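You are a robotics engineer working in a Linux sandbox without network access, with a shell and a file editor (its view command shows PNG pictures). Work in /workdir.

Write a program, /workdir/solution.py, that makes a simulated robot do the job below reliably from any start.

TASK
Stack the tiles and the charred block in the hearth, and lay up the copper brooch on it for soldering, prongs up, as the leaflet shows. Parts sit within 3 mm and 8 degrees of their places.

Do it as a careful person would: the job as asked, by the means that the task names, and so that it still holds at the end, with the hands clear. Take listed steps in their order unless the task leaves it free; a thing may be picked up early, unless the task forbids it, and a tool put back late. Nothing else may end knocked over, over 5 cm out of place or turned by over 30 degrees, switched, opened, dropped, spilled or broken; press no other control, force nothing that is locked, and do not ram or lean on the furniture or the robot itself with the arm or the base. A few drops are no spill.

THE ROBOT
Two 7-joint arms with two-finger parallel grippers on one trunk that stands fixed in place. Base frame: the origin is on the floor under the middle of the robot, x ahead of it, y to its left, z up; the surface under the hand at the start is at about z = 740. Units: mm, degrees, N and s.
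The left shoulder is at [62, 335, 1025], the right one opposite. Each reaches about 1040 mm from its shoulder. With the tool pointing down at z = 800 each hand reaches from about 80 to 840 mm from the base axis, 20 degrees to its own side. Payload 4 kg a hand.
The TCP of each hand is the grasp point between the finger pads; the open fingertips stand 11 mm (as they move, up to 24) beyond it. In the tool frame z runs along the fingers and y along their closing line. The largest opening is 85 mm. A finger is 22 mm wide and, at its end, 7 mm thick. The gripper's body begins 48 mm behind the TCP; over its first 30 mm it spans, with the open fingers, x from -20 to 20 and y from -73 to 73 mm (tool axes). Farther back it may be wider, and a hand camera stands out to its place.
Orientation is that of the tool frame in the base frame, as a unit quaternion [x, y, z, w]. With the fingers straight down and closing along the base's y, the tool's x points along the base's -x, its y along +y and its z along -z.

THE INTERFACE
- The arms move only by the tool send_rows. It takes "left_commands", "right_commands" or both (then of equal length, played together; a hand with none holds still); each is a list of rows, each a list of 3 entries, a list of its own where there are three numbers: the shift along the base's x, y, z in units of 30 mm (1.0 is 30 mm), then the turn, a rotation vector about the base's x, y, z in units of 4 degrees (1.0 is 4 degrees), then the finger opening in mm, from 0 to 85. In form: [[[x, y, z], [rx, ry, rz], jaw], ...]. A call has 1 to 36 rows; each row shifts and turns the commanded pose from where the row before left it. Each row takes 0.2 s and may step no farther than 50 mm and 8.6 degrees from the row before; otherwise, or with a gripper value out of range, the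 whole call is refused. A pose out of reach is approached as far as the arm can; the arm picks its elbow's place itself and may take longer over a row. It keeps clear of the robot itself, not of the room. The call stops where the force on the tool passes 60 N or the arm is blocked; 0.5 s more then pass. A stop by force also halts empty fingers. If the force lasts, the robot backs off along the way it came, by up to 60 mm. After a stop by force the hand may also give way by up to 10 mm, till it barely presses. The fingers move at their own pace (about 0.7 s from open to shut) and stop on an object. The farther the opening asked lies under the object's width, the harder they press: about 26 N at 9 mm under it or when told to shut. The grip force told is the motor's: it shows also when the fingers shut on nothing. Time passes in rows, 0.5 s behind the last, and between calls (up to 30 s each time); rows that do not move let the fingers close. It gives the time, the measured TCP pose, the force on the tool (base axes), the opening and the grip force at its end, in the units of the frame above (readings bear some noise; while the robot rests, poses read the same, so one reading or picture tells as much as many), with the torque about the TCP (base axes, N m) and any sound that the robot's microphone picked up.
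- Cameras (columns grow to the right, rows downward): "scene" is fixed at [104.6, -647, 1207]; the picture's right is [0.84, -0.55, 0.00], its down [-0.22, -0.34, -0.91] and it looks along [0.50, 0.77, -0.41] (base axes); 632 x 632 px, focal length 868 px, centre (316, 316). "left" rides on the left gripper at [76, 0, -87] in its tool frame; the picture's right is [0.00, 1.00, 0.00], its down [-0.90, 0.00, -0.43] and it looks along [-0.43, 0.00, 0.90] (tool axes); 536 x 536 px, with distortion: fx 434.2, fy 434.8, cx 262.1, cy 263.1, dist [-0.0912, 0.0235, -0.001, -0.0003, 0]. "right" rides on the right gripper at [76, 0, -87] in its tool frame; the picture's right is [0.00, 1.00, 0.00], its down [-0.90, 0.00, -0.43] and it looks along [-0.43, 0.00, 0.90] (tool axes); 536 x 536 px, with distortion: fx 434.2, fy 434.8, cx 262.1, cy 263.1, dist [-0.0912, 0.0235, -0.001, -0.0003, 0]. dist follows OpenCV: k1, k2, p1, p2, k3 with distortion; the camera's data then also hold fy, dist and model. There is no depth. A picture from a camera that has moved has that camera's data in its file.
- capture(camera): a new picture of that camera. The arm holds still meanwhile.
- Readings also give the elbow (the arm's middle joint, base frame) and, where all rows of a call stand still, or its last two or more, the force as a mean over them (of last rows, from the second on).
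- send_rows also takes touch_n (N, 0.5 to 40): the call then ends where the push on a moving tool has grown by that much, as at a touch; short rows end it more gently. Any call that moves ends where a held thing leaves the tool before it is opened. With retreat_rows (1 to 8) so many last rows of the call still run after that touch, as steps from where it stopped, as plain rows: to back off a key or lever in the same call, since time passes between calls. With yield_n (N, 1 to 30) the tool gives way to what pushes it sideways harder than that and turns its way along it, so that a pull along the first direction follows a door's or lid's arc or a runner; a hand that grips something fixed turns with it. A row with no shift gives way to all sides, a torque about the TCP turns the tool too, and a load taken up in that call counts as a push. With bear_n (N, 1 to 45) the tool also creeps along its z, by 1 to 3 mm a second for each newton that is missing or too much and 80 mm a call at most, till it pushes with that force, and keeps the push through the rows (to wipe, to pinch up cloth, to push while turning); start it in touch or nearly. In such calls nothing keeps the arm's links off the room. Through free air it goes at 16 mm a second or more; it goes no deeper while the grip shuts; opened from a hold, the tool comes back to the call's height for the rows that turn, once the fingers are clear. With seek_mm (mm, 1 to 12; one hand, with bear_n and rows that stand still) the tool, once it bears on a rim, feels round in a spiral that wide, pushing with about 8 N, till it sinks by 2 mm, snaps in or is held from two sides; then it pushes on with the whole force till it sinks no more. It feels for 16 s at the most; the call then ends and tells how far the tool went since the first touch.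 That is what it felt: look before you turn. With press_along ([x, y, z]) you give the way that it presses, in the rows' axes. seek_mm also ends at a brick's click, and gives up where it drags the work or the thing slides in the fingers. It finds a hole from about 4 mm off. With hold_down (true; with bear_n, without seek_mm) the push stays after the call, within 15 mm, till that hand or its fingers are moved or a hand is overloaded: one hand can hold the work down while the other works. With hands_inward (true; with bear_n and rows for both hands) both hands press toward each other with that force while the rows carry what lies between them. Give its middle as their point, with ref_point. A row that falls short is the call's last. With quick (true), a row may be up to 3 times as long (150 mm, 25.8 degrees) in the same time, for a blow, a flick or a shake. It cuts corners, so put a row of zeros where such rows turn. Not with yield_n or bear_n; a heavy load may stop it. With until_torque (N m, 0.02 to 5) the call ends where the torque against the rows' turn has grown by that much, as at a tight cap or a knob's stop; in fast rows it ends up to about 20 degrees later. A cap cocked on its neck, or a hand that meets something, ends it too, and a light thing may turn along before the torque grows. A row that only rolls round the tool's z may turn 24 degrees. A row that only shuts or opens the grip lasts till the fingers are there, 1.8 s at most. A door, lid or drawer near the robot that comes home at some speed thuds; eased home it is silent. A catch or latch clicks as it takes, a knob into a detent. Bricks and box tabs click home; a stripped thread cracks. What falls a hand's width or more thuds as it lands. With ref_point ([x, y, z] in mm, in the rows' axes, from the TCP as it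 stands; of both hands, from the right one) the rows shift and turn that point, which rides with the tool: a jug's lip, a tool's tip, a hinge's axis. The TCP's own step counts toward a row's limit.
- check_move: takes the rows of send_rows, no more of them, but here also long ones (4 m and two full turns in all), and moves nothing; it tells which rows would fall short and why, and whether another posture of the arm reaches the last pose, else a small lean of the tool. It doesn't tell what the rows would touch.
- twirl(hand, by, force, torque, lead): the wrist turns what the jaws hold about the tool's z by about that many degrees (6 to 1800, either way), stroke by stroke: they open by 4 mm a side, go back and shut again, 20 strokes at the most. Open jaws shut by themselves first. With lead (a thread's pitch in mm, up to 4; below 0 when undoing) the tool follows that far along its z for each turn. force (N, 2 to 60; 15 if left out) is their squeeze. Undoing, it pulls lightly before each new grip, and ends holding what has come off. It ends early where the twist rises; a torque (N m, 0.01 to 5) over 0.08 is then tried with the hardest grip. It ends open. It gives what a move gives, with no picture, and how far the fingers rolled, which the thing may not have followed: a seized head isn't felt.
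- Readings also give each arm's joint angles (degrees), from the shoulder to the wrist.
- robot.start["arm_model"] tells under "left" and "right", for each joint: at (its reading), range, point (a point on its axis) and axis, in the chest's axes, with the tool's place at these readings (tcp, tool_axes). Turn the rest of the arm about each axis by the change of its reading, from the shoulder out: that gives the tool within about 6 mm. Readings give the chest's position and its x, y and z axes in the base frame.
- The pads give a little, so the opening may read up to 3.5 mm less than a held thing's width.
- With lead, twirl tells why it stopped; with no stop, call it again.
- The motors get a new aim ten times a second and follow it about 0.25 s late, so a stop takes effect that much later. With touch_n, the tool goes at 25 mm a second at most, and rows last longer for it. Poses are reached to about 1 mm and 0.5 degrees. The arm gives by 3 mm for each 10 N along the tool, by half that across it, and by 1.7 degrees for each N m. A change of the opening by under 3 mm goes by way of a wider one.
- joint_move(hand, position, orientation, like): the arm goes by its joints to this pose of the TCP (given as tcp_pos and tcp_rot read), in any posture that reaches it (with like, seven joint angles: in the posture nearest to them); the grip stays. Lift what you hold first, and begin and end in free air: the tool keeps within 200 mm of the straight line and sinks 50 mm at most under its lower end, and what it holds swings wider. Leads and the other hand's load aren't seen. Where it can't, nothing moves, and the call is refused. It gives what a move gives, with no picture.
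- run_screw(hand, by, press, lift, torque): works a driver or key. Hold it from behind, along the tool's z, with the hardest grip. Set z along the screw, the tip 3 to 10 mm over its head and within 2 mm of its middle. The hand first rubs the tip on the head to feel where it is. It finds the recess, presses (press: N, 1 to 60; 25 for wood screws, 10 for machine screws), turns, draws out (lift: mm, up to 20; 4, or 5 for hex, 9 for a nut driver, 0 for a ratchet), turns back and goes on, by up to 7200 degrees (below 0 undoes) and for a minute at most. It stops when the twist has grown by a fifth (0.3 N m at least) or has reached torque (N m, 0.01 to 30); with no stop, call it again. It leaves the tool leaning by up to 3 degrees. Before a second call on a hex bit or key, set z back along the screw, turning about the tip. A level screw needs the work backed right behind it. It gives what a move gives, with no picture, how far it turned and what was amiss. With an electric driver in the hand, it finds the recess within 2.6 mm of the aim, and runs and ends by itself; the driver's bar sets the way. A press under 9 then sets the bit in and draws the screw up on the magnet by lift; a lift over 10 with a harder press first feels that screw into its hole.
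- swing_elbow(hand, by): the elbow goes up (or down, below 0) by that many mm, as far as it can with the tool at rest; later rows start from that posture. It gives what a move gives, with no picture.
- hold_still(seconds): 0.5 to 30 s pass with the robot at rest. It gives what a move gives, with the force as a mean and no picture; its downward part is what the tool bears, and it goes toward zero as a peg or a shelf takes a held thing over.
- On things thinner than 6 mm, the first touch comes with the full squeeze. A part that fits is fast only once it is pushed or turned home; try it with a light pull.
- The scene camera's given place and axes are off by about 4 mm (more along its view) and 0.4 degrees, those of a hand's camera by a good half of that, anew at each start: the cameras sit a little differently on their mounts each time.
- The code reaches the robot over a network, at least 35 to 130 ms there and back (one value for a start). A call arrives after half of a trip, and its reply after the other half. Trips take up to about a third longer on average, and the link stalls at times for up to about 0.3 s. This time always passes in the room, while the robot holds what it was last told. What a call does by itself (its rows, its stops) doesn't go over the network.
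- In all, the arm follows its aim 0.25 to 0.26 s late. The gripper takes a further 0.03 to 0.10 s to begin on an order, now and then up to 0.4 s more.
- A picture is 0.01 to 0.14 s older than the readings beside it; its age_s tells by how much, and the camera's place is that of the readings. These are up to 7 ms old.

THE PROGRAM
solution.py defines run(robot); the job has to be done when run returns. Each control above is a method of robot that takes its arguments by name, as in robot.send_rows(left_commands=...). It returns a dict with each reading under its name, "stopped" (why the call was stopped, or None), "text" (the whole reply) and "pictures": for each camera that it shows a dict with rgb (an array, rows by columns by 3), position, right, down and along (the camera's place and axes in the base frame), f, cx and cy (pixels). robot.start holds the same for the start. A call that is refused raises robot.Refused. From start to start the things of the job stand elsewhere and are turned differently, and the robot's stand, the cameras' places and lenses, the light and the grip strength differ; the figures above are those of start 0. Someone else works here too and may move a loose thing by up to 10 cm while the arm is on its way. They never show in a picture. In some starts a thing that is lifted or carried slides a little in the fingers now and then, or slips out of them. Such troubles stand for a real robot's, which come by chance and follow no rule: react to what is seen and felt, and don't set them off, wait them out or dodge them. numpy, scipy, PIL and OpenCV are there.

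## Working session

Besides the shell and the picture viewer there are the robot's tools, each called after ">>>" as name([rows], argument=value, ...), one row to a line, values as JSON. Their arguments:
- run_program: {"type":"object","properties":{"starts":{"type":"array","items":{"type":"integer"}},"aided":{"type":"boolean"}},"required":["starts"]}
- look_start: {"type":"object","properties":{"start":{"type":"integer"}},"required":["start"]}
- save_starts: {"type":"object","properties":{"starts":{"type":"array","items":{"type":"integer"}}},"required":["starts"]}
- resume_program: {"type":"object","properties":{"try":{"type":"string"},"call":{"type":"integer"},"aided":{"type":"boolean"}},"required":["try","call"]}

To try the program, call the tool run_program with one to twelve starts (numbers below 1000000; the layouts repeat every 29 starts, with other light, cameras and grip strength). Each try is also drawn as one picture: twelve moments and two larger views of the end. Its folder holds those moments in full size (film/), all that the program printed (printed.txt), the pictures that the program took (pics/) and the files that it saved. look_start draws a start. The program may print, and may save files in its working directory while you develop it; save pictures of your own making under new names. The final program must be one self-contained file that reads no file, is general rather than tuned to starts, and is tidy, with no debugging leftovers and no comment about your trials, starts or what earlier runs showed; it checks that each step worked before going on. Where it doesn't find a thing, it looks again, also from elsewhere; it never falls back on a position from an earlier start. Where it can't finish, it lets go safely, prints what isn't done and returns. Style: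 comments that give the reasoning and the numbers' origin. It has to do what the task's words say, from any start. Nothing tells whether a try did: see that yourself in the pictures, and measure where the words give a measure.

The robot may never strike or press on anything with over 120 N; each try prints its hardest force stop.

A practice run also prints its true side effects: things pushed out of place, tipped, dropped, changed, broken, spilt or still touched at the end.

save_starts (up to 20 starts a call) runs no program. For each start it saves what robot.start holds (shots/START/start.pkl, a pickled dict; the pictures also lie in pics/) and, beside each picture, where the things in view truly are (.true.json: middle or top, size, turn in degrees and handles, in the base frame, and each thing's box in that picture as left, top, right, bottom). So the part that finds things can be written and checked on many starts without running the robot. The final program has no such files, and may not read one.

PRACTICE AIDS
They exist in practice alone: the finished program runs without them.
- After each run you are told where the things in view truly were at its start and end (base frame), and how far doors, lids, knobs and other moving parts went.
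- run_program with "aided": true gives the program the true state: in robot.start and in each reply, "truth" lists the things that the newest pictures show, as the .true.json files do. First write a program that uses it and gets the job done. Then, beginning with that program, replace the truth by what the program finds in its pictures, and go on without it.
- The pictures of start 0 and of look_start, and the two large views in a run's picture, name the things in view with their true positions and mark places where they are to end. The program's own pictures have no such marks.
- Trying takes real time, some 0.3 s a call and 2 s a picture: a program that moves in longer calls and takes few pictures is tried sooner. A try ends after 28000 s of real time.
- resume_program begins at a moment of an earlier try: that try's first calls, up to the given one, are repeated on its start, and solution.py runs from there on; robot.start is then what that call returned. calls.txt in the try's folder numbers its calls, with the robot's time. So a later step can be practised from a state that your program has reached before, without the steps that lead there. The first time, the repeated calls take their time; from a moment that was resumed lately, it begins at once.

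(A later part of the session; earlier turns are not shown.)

View /workdir/view/a.png

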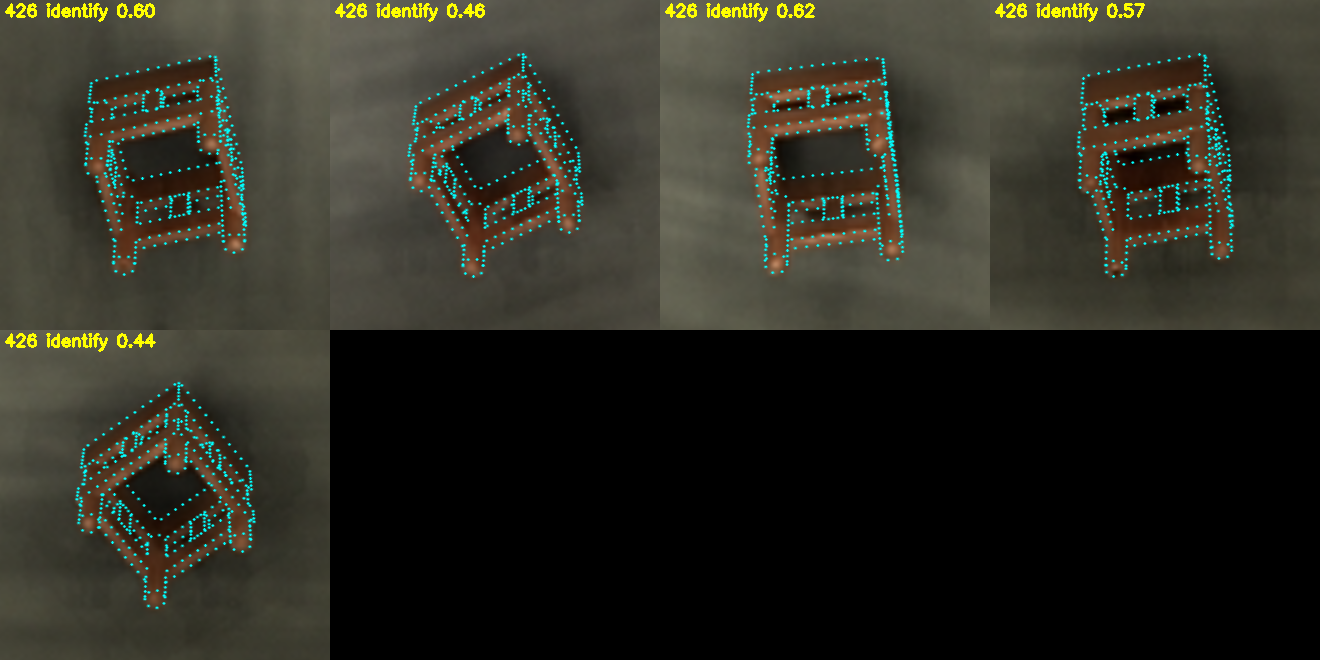

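```bash
cd /workdir && cat src/a_geometry.py && cat src/b_vision.py
```

```text
"""Stack the tiles and the block in the hearth and lay up the copper brooch on the block.

The leaflet's order: two tiles into the hearth's pockets, the block across them, the back
plate onto the block's pins, four tubes into the round collars, four small prong settings
into the square ones, the large prong setting into the middle.

The hand cameras chart the table from above. Each part is then measured close up by fitting
the edges of its model to the picture. The collars leave only 0.5 mm of play, less than the
cameras' mounts are off, so the held part and its seat are measured in one and the same
picture, and the depth at which the part touches tells whether it went in.

Units are mm, degrees and N. A pose is a 4 x 4 matrix in the base frame; a part's origin is
the middle of its underside.
"""
import functools
import itertools

import cv2
import numpy as np
from numpy.linalg import inv, norm
from scipy.optimize import least_squares
from scipy.spatial.transform import Rotation

TABLE = 740.0  # given with the task


class Trouble(Exception):
    """A step did not work; the text says what was seen or felt."""


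# ---------------------------------------------------------------------------- poses

def pose(x=0.0, y=0.0, z=0.0, yaw=0.0, pitch=0.0, roll=0.0):
    T = np.eye(4)
    T[:3, :3] = Rotation.from_euler("ZYX", [yaw, pitch, roll], degrees=True).as_matrix()
    T[:3, 3] = x, y, z
    return T


def apply(T, points):
    return points @ T[:3, :3].T + T[:3, 3]


def shifted(T, x=0.0, y=0.0, z=0.0):
    """The pose moved along the base's axes."""
    T = T.copy()
    T[:3, 3] += x, y, z
    return T


def nudged(T, step):
    """The pose moved by a shift and a rotation vector, both in its own axes."""
    D = np.eye(4)
    D[:3, :3] = Rotation.from_rotvec(step[3:], degrees=True).as_matrix()
    D[:3, 3] = step[:3]
    return T @ D


def offset(A, B):
    """The step that nudges A into B."""
    D = inv(A) @ B
    return np.r_[D[:3, 3], Rotation.from_matrix(D[:3, :3]).as_rotvec(degrees=True)]


def heading(T):
    return np.degrees(np.arctan2(T[1, 0], T[0, 0]))


def tilt(T):
    return np.degrees(np.arccos(np.clip(T[2, 2], -1, 1)))


def apart(A, B):
    """The level distance between two poses."""
    return norm(A[:2, 3] - B[:2, 3])


def wrapped(angle, period=360.0):
    return (angle + period / 2) % period - period / 2


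DOWN = pose(pitch=180)  # fingers straight down, closing along y, the camera towards -x


# ---------------------------------------------------------------------------- models

class Solid:
    """An upright box or cylinder; hollow if it has a wall, a mere mark if it has no height."""

    def __init__(self, half, z, at=(0, 0), yaw=0, wall=0, circular=False):
        self.half, self.z, self.wall, self.circular = np.ones(2) * half, z, wall, circular
        self.frame = pose(*at, yaw=yaw)
        self.local = inv(self.frame)

    def holds(self, points, margin=0.02):
        p = apply(self.local, points)
        order = 2 if self.circular else np.inf
        inside = norm(p[:, :2] / (self.half + margin), order, axis=1) < 1
        if self.wall:
            inside &= norm(p[:, :2] / (self.half - self.wall - margin), order, axis=1) > 1
        return inside & (p[:, 2] > self.z[0]) & (p[:, 2] < self.z[1])

    def crossing(self, p, d, half):
        """Where the rays p + t d enter and leave the outline, as values of t."""
        p, d = p[:, :2] / half, d[:, :2] / half
        if not self.circular:
            a, b = (-1 - p) / d, (1 - p) / d
            return np.minimum(a, b).max(1), np.maximum(a, b).min(1)
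        a, b = (d * d).sum(1), (p * d).sum(1)
        root = np.sqrt(np.maximum(b * b - a * ((p * p).sum(1) - 1), 0))
        return (-b - root) / a, (-b + root) / a

    def hides(self, points, eye, skin=0.08):
        """Which points the solid hides; the skin lets points on its own surface be seen."""
        if self.z[0] == self.z[1]:
            return np.zeros(len(points), bool)
        p = apply(self.local, points)
        d = apply(self.local, eye) - p + 1e-7
        a, b = (self.z[0] + skin - p[:, 2]) / d[:, 2], (self.z[1] - skin - p[:, 2]) / d[:, 2]
        enter, leave = self.crossing(p, d, self.half - skin)
        enter = np.maximum(np.maximum(enter, np.minimum(a, b)), 0)
        leave = np.minimum(np.minimum(leave, np.maximum(a, b)), 1)
        if not self.wall:
            return enter < leave
        first, last = self.crossing(p, d, self.half - self.wall + skin)
        return (enter < leave) & ((enter < first) | (leave > last))

    def rims(self, step):
        """Points and tangents along the level edges."""
        found = []
        for half in [self.half, self.half - self.wall][:2 if self.wall else 1]:
            if self.circular:
                a = spaced(0, 2 * np.pi, min(step / half[0], 1.0))
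                xy, along = np.c_[np.cos(a), np.sin(a)], np.c_[-np.sin(a), np.cos(a)]
            else:
                u, v = (spaced(-1, 1, step / h) for h in half)
                xy = np.array([(k, s) for k in u for s in (-1, 1)]
                              + [(s, k) for k in v for s in (-1, 1)])
                along = np.repeat(np.eye(2), [2 * len(u), 2 * len(v)], axis=0)
            for z in {self.z[0] + 0.01, self.z[1] - 0.01} if self.z[0] < self.z[1] else self.z[:1]:
                found.append(np.c_[xy * half, np.full(len(xy), z), along, np.zeros(len(xy))])
        return self.placed(np.vstack(found))

    def uprights(self, step, eye):
        """Points and tangents along a box's corners, or a cylinder's sides as the eye sees them."""
        corners = np.array(list(itertools.product((-1, 1), repeat=2)))
        if self.circular:
            x, y, _ = apply(self.local, eye)
            a = np.arctan2(y, x) + np.array([-1, 1]) * np.arccos(
                min(1, self.half[0] / np.hypot(x, y + 1e-9)))
            corners = np.c_[np.cos(a), np.sin(a)]
        found = [(*c * self.half, z, 0, 0, 1) for c in corners for z in spaced(*self.z, step)]
        return self.placed(np.reshape(found, (-1, 6)))

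    def placed(self, edges):
        return np.c_[apply(self.frame, edges[:, :3]), edges[:, 3:] @ self.frame[:3, :3].T]


def spaced(low, high, step):
    """The middles of equal pieces, about one step long, between low and high."""
    count = int(np.ceil((high - low) / step))
    return low + (np.arange(count) + 0.5) * (high - low) / max(count, 1)


class Shape:
    """A kind of thing. It looks the same after each turn by `period` about its z."""

    def __init__(self, name, period, step, solids):
        self.name, self.period, self.step, self.solids = name, period, step, solids
        self.rims = np.vstack([self.exposed(s, s.rims(step)) for s in solids])
        self.half, self.height = abs(self.rims[:, :2]).max(0), self.rims[:, 2].max()
        self.hull = Solid(self.half + 0.5, (self.rims[:, 2].min() - 0.5, self.height + 0.5))

    def exposed(self, solid, edges):
        """Drops the edges that lie within another solid, or flush in its face."""
        for other in self.solids:
            if other is not solid:
                edges = edges[~other.holds(edges[:, :3])]
        return edges

    def hides(self, points, eye):
        hidden = self.hull.hides(points, eye)
        if hidden.any():
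            hidden[hidden] = np.any([s.hides(points[hidden], eye) for s in self.solids], axis=0)
        return hidden

    def edges(self, eye):
        """Points and tangents (n x 6) of the edges that face the eye."""
        edges = np.vstack([self.rims] + [s.uprights(self.step, eye) for s in self.solids])
        return edges[~self.hides(edges[:, :3], eye)]


# All sizes below were measured in close pictures of the things.
HEARTH_FLOOR, PLATE_FLOOR = 4.0, 2.0
POCKETS, PINS = (-33.0, 33.0), (-16.0, 16.0)
# The eight outer seats lie on a 31 mm ring, each turned outward: round, square, round, ...
RING = [pose(yaw=22.5 + 45 * k) @ pose(31.0) for k in range(8)]


def hearth_solids():
    solids = [Solid((95.8, 67.8), (0, HEARTH_FLOOR))]
    solids += [Solid((29.5, 54.5), (HEARTH_FLOOR, 8), (x, 0), wall=3) for x in POCKETS]
    for end in (-1, 1):
        solids.append(Solid((1.75, 33.7), (HEARTH_FLOOR, 26.3), (83.15 * end, 0)))
        for side in (-1, 1):
            solids.append(Solid((5.45, 1.75), (HEARTH_FLOOR, 26.3), (75.95 * end, 31.95 * side)))
            solids.append(Solid(3.7, (5.4, 5.4), (84.2 * end, 56.1 * side), circular=True))
    return solids


def plate_solids():
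    mark = (PLATE_FLOOR + 0.1,) * 2
    solids = [Solid(26, (0, PLATE_FLOOR), circular=True),
              Solid(10.6, (PLATE_FLOOR, 10), wall=1.1), Solid(6.9, mark)]
    solids += [Solid(2.25, mark, (x, 0), circular=True) for x in PINS]
    for k, seat in enumerate(RING):
        at = seat[:2, 3]
        solids += [Solid(10.2, (0, PLATE_FLOOR), at, circular=True),
                   Solid(3.77, mark, at, circular=True),
                   Solid(7.5, (PLATE_FLOOR, 6), at, heading(seat), wall=1.0) if k % 2 else
                   Solid(8.1, (PLATE_FLOOR, 5.8), at, wall=1.2, circular=True)]
    return solids


def prong_solids(half, bands, top):
    """Two square bands, joined by a bar on each side and a prong in each corner."""
    solids = [Solid(half, band, wall=0.92) for band in bands]
    for turn in range(0, 360, 90):
        prong, bar = apply(pose(yaw=turn), np.array([[half - 1, half - 1, 0], [half - 0.5, 0, 0]]))
        solids += [Solid(0.95, (bands[0][1], top), prong[:2], circular=True),
                   Solid((0.4, 0.83), (bands[0][1], bands[1][0]), bar[:2], turn)]
    return solids


HEARTH = Shape("hearth", 180, 3.0, hearth_solids())
TILE = Shape("tile", 180, 2.0, [Solid((49.8, 24.7), (0, 14.8))])
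BLOCK = Shape("block", 180, 2.0, [Solid((79.8, 28.7), (0, 23))]
              + [Solid(1.45, (23, 29.5), (x, 0), circular=True) for x in PINS])
PLATE = Shape("back plate", 180, 2.0, plate_solids())
TUBE = Shape("tube setting", 0, 1.0,
             [Solid(6.2, (0, 14), wall=1.0, circular=True)])
SMALL = Shape("small prong setting", 90, 1.0,
              prong_solids(6.0, [(0, 5.1), (9.2, 12.3)], 16.6))
LARGE = Shape("large prong setting", 90, 1.3,
              prong_solids(9.0, [(0, 8.0), (14.0, 18.8)], 26.0))
SETTINGS = (TUBE, SMALL, LARGE)


def fingertip(width):
    """How far the fingertips stand beyond the TCP: they swing on 57 mm links (felt by touch)."""
    return np.sqrt(57.15 ** 2 - (width / 2 - 5) ** 2) - 32.6


def finger_solids(width):
    """Both fingers in the tool frame: the pad, the link behind it, and the knuckle above."""
    tip, solids = fingertip(width), []
    for half_x, thick, start, end in ((11, 7, 0, 40), (9, 14.5, 7, 42),
                                      (18, max(32, 60 - width / 2), 42, tip + 48)):
        solids += [Solid((half_x, thick / 2), (tip - end, tip - start),
                         (0, side * (width + thick) / 2)) for side in (-1, 1)]
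    return solids


class Thing:
    """Something on the table. A setting seen only from afar has no shape yet."""

    def __init__(self, shape, T, measured=False):
        self.shape, self.T, self.measured = shape, T, measured


# ---------------------------------------------------------------------------- pictures

def camera_pose(picture):
    T = np.eye(4)
    axes = np.c_[picture["right"], picture["down"], picture["along"]]
    T[:3, :3], T[:3, 3] = Rotation.from_matrix(axes).as_matrix(), picture["position"]
    return T


def sample(image, uv):
    uv = uv.astype(np.float32)
    return cv2.remap(image, uv[..., 0], uv[..., 1], cv2.INTER_LINEAR,
                     borderMode=cv2.BORDER_REPLICATE)


class View:
    """One picture, with the camera's pose and the fingers that stand in it."""

    def __init__(self, picture, T, fingers):
        self.T, self.fingers, self.rgb = T, fingers, picture["rgb"].astype(np.float32)
        self.focal = np.array([picture["f"], picture.get("fy", picture["f"])])
        self.centre = np.array([picture["cx"], picture["cy"]])
        self.dist = picture.get("dist", (0,) * 5)
        # The square root evens out the grain between dark and bright places.
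        self.smooth = cv2.GaussianBlur(np.sqrt(self.rgb + 4), (0, 0), 0.7)
        gx, gy = (cv2.Sobel(self.smooth, -1, *d, scale=1 / 8) for d in ((1, 0), (0, 1)))
        xx, xy, yy = (gx * gx).sum(2), (gx * gy).sum(2), (gy * gy).sum(2)
        # Edge direction as a doubled angle, so that dark-to-bright equals bright-to-dark.
        # Its length nears 1 where an edge stands well out of the picture's usual texture.
        self.texture = float(np.median(xx + yy))
        self.slant = np.dstack([xx - yy, 2 * xy]) / (xx + yy + 4 * self.texture)[..., None]

    def project(self, points):
        q = apply(inv(self.T), points)
        xy = np.clip(q[..., :2] / np.maximum(q[..., 2:], 1), -1.2, 1.2)  # the lens model's range
        x, y = xy[..., 0], xy[..., 1]
        r = x * x + y * y
        k1, k2, p1, p2, k3 = self.dist
        gain = 1 + r * (k1 + r * (k2 + r * k3))
        return np.stack([x * gain + 2 * p1 * x * y + p2 * (r + 2 * x * x),
                         y * gain + 2 * p2 * x * y + p1 * (r + 2 * y * y)],
                        axis=-1) * self.focal + self.centre

    def shows(self, points, others=()):
        """Which points lie in the picture, and behind neither a finger nor one of the others."""
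        uv = self.project(points)
        seen = ((uv > 3) & (uv < np.array(self.rgb.shape[1::-1]) - 4)).all(1)
        for thing in (self.fingers, *others):
            local = inv(thing.T)
            seen[seen] = ~thing.shape.hides(apply(local, points[seen]), apply(local, self.T[:3, 3]))
        return seen

    def edges(self, shape, T, others):
        """The shape's edge points in view (in its own axes), their pixels and normals."""
        edges = shape.edges(apply(inv(T), self.T[:3, 3]))
        edges = edges[self.shows(apply(T, edges[:, :3]), others)]
        uv = self.project(apply(T, edges[:, :3]))
        along = self.project(apply(T, edges[:, :3] + 0.05 * edges[:, 3:])) - uv
        return edges[:, :3], uv, along[:, ::-1] * (-1, 1) / (norm(along, axis=1)[:, None] + 1e-9)

    def agreement(self, uv, normals, slant):
        """1 if the picture has edges at these pixels that run as the normals say; 0 by chance."""
        doubled = np.c_[normals[:, 0] ** 2 - normals[:, 1] ** 2, 2 * normals.prod(1)]
        return (sample(slant, uv) * doubled).sum(-1).mean(-1)

    def scan(self, shape, poses, reach, others=(), axes=np.eye(3)[:2]):
        """Slides each pose by up to `reach` along two axes; gives (score, pose), the best first."""
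        found = []
        for T in poses:
            points, uv, normals = self.edges(shape, T, others)
            if len(points) < 20:
                continue
            few = slice(None, None, 1 + len(points) // 400)
            points, uv, normals = apply(T, points[few]), uv[few], normals[few]
            slope = np.stack([self.project(points + axis) - uv for axis in axes])
            pixel = 1 / norm(slope, axis=2).mean(1)
            best = np.zeros(2)
            for span, stride in ((np.full(2, reach), 1.5 * pixel), (pixel, 0.5 * pixel)):
                grid = best + np.array(list(itertools.product(
                    *(np.arange(-s, s + d / 2, d) for s, d in zip(span, stride)))))
                scores = self.agreement(uv + np.tensordot(grid, slope, 1), normals, self.slant)
                best = grid[scores.argmax()]
            found.append((scores.max(), shifted(T, *best @ axes)))
        return sorted(found, key=lambda f: -f[0])

    def nearest_edges(self, uv, normals, window):
        """How far along each normal the picture's edge lies (to a part of a pixel), how strong."""
        k = np.arange(-window - 1, window + 1.01, 0.5)
        line = uv[:, None] + normals[:, None] * k[:, None]
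        aside = (normals[:, ::-1] * (-1, 1))[:, None]
        profile = sum(sample(self.smooth, line + j * aside) for j in (-1, 0, 1)) / 3
        slope = norm(profile[:, 2:] - profile[:, :-2], axis=2)
        before, here, after, k = slope[:, :-2], slope[:, 1:-1], slope[:, 2:], k[2:-2]
        peaks = here * ((here > before) & (here >= after)) * np.exp(-1.4 * (k / window) ** 2)
        best = np.arange(len(uv)), peaks.argmax(1)
        bend = np.minimum(before[best] - 2 * here[best] + after[best], -1e-6)
        found = peaks[best] > 0
        return found * (k[best[1]] + (before[best] - after[best]) / bend / 4), found * here[best]

    def fit(self, shape, T, spread, others=(), prior=None):
        """Pulls the model's edges onto the picture's.

        `spread` is how far the pose may lie from `prior` (else from T), as a step in its own
        axes. Gives the score, the pose, and the weight (6 x 6) that the picture lends to it.
        """
        prior, stiffness = T if prior is None else prior, np.diag(1 / np.square(spread))
        for window in (2.5, 2.0, 1.5, 1.5):
            points, uv, normals = self.edges(shape, T, others)
            if len(points) < 20:
                return 0.0, T, np.zeros((6, 6))
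            miss, strength = self.nearest_edges(uv, normals, window)
            J = np.stack([((self.project(apply(nudged(T, d), points)) - uv) * normals).sum(1) / 0.01
                          for d in 0.01 * np.eye(6)], axis=1)
            trust = np.minimum(strength / (np.median(strength) + 1e-6), 1.5)
            step = np.zeros(6)
            for _ in range(5):
                # Neighbouring points err alike, so each counts as good to 1 px only.
                weights = trust / (1 + (4 * (J @ step - miss) / window) ** 2)
                weight = J.T @ (J * weights[:, None])
                step = np.linalg.solve(weight + stiffness,
                                       J.T @ (weights * miss) + stiffness @ offset(T, prior))
            T = nudged(T, step)
        uv = self.project(apply(T, points))
        return float(self.agreement(uv[None], normals, self.slant)[0]), T, weight
```

```bash
cd /workdir && cat src/c_chart.py && cat src/d_arm.py
```

```text
# ---------------------------------------------------------------------------- the chart

CELL = 2.0
CORNER = np.array([290.0, -560.0])  # the chart covers all of the table that the arms reach
GRID = np.dstack(np.meshgrid(np.arange(CORNER[0], 1060, CELL), np.arange(CORNER[1], 720, CELL),
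                             indexing="ij"))


def grown(mask, by):
    """The mask or heights widened by so many mm; narrowed if that is below 0."""
    disc = cv2.getStructuringElement(cv2.MORPH_ELLIPSE, (2 * round(abs(by) / CELL) + 1,) * 2)
    return (cv2.dilate if by > 0 else cv2.erode)(mask.astype(np.float32), disc).astype(mask.dtype)


def blobs(mask):
    """The connected pieces of a mask, the largest first."""
    count, labels, stats, _ = cv2.connectedComponentsWithStats(mask.astype(np.uint8))
    order = sorted(range(1, count), key=lambda k: -stats[k, cv2.CC_STAT_AREA])
    return (labels == k for k in order)


def behind(pale):
    """All that lies in or behind a large pale area, bridging the 130 mm wide prints on it."""
    card = np.zeros(pale.shape, np.uint8)
    for piece in blobs(grown(grown(pale, -2), 6)):
        if piece.sum() * CELL ** 2 < 2500:
            break
        card[grown(piece, -4)] = 1
    card = cv2.morphologyEx(card, cv2.MORPH_CLOSE, np.ones((1, int(130 / CELL)), np.uint8))
    return np.cumsum(card, axis=0) > 0


def footprint(shape, T, grid, margin=0.0):
    """Which of these level places the shape covers."""
    xy = abs((grid - T[:2, 3]) @ T[:2, :2])
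    if shape in (PLATE, TUBE):
        return norm(xy, axis=-1) < shape.half[0] + margin
    return (xy < shape.half + margin).all(-1)


def colours(view, others):
    """What one view shows in the chart's cells: a mask for each colour, and the cells it sees."""
    # At half a tile's height, the things' sides smear out as much one way as the other.
    points = np.dstack([GRID, np.full(GRID.shape[:2], TABLE + 7)])
    seen = grown(view.shows(points.reshape(-1, 3), others).reshape(GRID.shape[:2]), -4)
    r, g, b = np.moveaxis(sample(np.log(cv2.GaussianBlur(view.rgb, (0, 0), 0.8) + 6),
                                 view.project(points)), 2, 0)
    # The table fills most of the near half. Colours relative to it are free of the camera's
    # cast: redness is 0.03 on card and walls, 0.04 on char, 0.06 on steel, over 0.2 on copper.
    table = seen & (GRID[..., 0] < 740)
    red, yellow, light = (c - np.median(c[table]) for c in (r - g, g - b, g))
    gold = yellow > np.maximum(red, 0) + 0.22
    copper = (red > 0.16) & ~gold
    tint = cv2.GaussianBlur(np.minimum(red, 0.06), (0, 0), 1.5)
    grey = (tint > 0.017) & ~copper & ~gold
    card = behind(seen & ~copper & ~gold & (light > 0.2) & (light + 15 * tint > 0.7))
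    return seen, {"card": card, "copper": copper, "gold": gold, "steel": grey,
                  "char": grey & (light < -0.45), "other": copper | (red < -0.08)}


def best_match(image, shape):
    """Where the shape's footprint best fits the image: (score, pose); 1 is a perfect fit."""
    size = int(norm(shape.half) / CELL) + 6
    patch = np.dstack(np.mgrid[-size:size + 1, -size:size + 1]) * CELL
    best = (0.0, None)
    for yaw in [0] if shape is PLATE else range(0, 180, 5):
        inside, wide = (footprint(shape, pose(yaw=yaw), patch, margin) for margin in (0, 8))
        rim = wide & ~inside
        score = cv2.filter2D(image, -1, inside / inside.sum() - 0.7 * rim / rim.sum(),
                             borderType=cv2.BORDER_CONSTANT)
        cell = np.unravel_index(score.argmax(), score.shape)
        if score[cell] > best[0]:
            best = score[cell], pose(*GRID[cell], TABLE, yaw)
    return best


def chart(views, wanted, known):
    """Looks for the wanted large things and for settings, leaving out the known things.

    Gives what it found, and the heights of all else that stands on the table.
    """
    seen, masks = zip(*(colours(view, known) for view in views))

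    def vote(name, voters):
        ayes = sum(voter & mask[name] for voter, mask in zip(voters, masks))
        return (ayes / np.maximum(sum(voters), 1)).astype(np.float32)

    # A leaflet hides different ground in each view; only its foot is the same in all.
    leaflet = behind(vote("card", seen) > 0.65)
    bare = [s & ~grown(mask["card"] | leaflet, 4) for s, mask in zip(seen, masks)]
    share = {name: vote(name, bare) for name in masks[0]}
    for thing in known:
        for image in share.values():
            image[footprint(thing.shape, thing.T, GRID, 4)] = 0
    colour = {HEARTH: "steel", BLOCK: "char", TILE: "copper", PLATE: "copper"}
    found, wanted = [], list(wanted)
    while wanted:  # the best match first, since a tile half fits the plate and the plate a tile
        score, T, shape = max((best_match(share[colour[shape]], shape) + (shape,)
                               for shape in set(wanted)), key=lambda match: match[0])
        if score < 0.45:
            break
        wanted.remove(shape)
        found.append(Thing(shape, T))
        for image in share.values():
            image[footprint(shape, T, GRID, 8)] = 0
    for piece in blobs(share["copper"] > 0.5):
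        cells = GRID[piece]
        if len(cells) * CELL ** 2 < 50:
            break
        sides = cv2.minAreaRect(cells.astype(np.float32))[1]
        if min(sides) < 32 and max(sides) < 50:  # the large setting, smeared; a jar is wider
            found.append(Thing(None, pose(*cells.mean(0), TABLE)))
            share["other"][grown(piece, 6)] = 0
    # Leaflets rise by 1.6 mm for each mm behind their foot; gold parts are flat; jars are 55 mm.
    heights = 1.6 * CELL * np.cumsum(grown(leaflet, 4), axis=0)
    heights = np.maximum(heights, 12.0 * (share["gold"] > 0.5))
    heights = np.maximum(heights, 55.0 * grown(grown(share["other"] > 0.5, -4), 12))
    return found, heights.astype(np.float32)


def relief(ground, things):
    """Heights over the table: the ground with these things on it."""
    heights = ground.copy()
    corners = np.array(list(itertools.product((-1, 1), (-1, 1), (0, 1))))
    boxes = [apply(thing.T @ s.frame, corners * (*s.half, s.z[1] - s.z[0]) + (0, 0, s.z[0]))
             for thing in things for s in (thing.shape or LARGE).solids]
    for box in sorted(boxes, key=lambda box: box[:, 2].max()):
        cells = np.round((box[:, 1::-1] - CORNER[::-1]) / CELL).astype(np.int32)
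        cv2.fillConvexPoly(heights, cv2.convexHull(cells), float(box[:, 2].max() - TABLE))
    return np.maximum(heights, ground)


def clearance(points, heights):
    """How high the lowest of the points stands over what lies under it."""
    i, j = np.clip(np.round((points[:, :2] - CORNER) / CELL).astype(int),
                   0, np.array(heights.shape) - 1).T
    return (points[:, 2] - TABLE - heights[i, j]).min()


# ---------------------------------------------------------------------------- one arm

WRIST = 309.5   # from the wrist's middle to the TCP, by the arm model
REACH = 722.0   # shoulder to wrist: 735 fully stretched, less a reserve for corrections
OPEN = 85.0


def swing_and_spin(T):
    """Splits a tool pose's turn into its lean from straight down and its spin about itself."""
    axis = np.cross((0, 0, -1), T[:3, 2])
    swing = axis / (norm(axis) + 1e-9) * np.degrees(np.arccos(np.clip(-T[2, 2], -1, 1)))
    return swing, heading(nudged(np.eye(4), np.r_[0, 0, 0, -swing]) @ T @ DOWN)


@functools.lru_cache(None)
def hand_points(width):
    """Points on the hand's outline in the tool frame: palm, body, camera, plug, wrist."""
    solids = finger_solids(width) + [
        Solid((20, 73), (-78, -48)), Solid(40, (-200, -78), circular=True),
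        Solid((36, 18), (-120, -72), (68, 0)), Solid((10, 20), (-120, -65), (-40, 0)),
        Solid((40, 48), (-168, -138), (40, 0)), Solid(48, (-WRIST, -200), circular=True)]
    far = np.array([1e3, 0, 0])
    return np.vstack([edges for s in solids for edges in (s.rims(6), s.uprights(6, far))])[:, :3]


class Arm:
    """Moves one arm by absolute poses, and takes its camera's pictures."""

    def __init__(self, robot, name):
        self.robot, self.name, self.side = robot, name, 1 if name == "left" else -1
        self.reading, self.jaw = robot.start, OPEN
        self.shoulder = np.array([62.0, 335.0 * self.side, 1025.0])
        self.mounts = [inv(self.read_pose()) @ camera_pose(robot.start["pictures"][name])]
        self.mount = self.mounts[0]  # the camera in the tool frame, as the pictures give it
        self.askew = np.zeros(6)     # how the camera really sits, as a step from that
        self.bias = np.eye(4)        # from the tool's reading to its pose
        self.held = None             # the part in the fingers
        self.grip = None             # its pose in the tool frame

    def read_pose(self):
        T = np.eye(4)
        T[:3, :3] = Rotation.from_quat(self.reading[self.name + "_tcp_rot"]).as_matrix()
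        T[:3, 3] = self.reading[self.name + "_tcp_pos"]
        return T

    @property
    def tool(self):
        return self.read_pose() @ self.bias

    @property
    def width(self):
        return float(np.clip(self.reading[self.name + "_width"], 0, OPEN))

    def look(self):
        picture = self.robot.capture(camera=self.name)["pictures"][self.name]
        camera = camera_pose(picture)
        # The tool's reading wanders by up to 1 mm with the posture, the camera's given pose does
        # not. So the first pictures fix the mount, and then each picture corrects the reading.
        if len(self.mounts) < 5:
            self.mounts.append(inv(self.read_pose()) @ camera)
            first = self.mounts[0]
            self.mount = nudged(first, np.mean([offset(first, m) for m in self.mounts], axis=0))
        self.bias = inv(self.read_pose()) @ camera @ inv(self.mount)
        fingers = Thing(Shape("fingers", 0, 30, finger_solids(self.width)), self.tool)
        return View(picture, nudged(camera, self.askew), fingers)

    def stretch(self, T):
        """The line from the shoulder to the wrist."""
        return T[:3, 3] - WRIST * T[:3, 2] - self.shoulder

    def twist(self, T):
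        """About how far the last joint stands from its inner stop (0), in -30..330."""
        across = np.cross(self.stretch(T), T[:3, 2])
        return (self.side * np.degrees(np.arctan2(-across @ T[:3, 0], across @ T[:3, 1]))
                + 30) % 360 - 30

    def reaches(self, T):
        """Whether the arm is long enough, with room in the last joint and in the wrist's bend."""
        line = self.stretch(T)
        return (260 < norm(line[:2]) and norm(line) < REACH and 25 < self.twist(T) < 300
                and line @ T[:3, 2] > np.cos(np.radians(112)) * norm(line))

    def between(self, A, B, step):
        """Poses from A (left out) to B, spinning the way round that the last joint allows."""
        (swing_a, spin_a), (swing_b, spin_b) = swing_and_spin(A), swing_and_spin(B)
        spin = self.side * (self.twist(B) - self.twist(A))
        spin += wrapped(spin_b - spin_a - spin)
        turn = abs(spin) + norm(swing_b - swing_a)
        count = int(max(1, np.ceil(norm(B[:3, 3] - A[:3, 3]) / step), np.ceil(turn / 8)))
        return [nudged(pose(*A[:3, 3] + k * (B[:3, 3] - A[:3, 3])),
                       np.r_[0, 0, 0, swing_a + k * (swing_b - swing_a)])
                @ pose(yaw=spin_a + k * spin) @ DOWN for k in np.arange(1, count + 1) / count]

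    def rows(self, poses, step):
        path = [self.tool]
        for T in poses:
            path += self.between(path[-1], T, step)
        return [[list((B[:3, 3] - A[:3, 3]) / 30),
                 list(Rotation.from_matrix(B[:3, :3] @ A[:3, :3].T).as_rotvec(degrees=True) / 4),
                 self.jaw] for A, B in zip(path, path[1:])]

    def send(self, rows, **options):
        """Plays the rows; tells why they were cut short, if they were."""
        for first in range(0, len(rows), 36):
            self.reading = self.robot.send_rows(
                **{self.name + "_commands": rows[first:first + 36]}, **options)
            if self.reading["stopped"]:
                return self.reading["stopped"]
        return None

    def move(self, *poses, step=45, **options):
        return self.send(self.rows(poses, step), **options)

    def set_jaw(self, opening):
        self.jaw = float(np.clip(opening, 0, OPEN))
        self.send([[[0, 0, 0], [0, 0, 0], self.jaw]] * 2)
```

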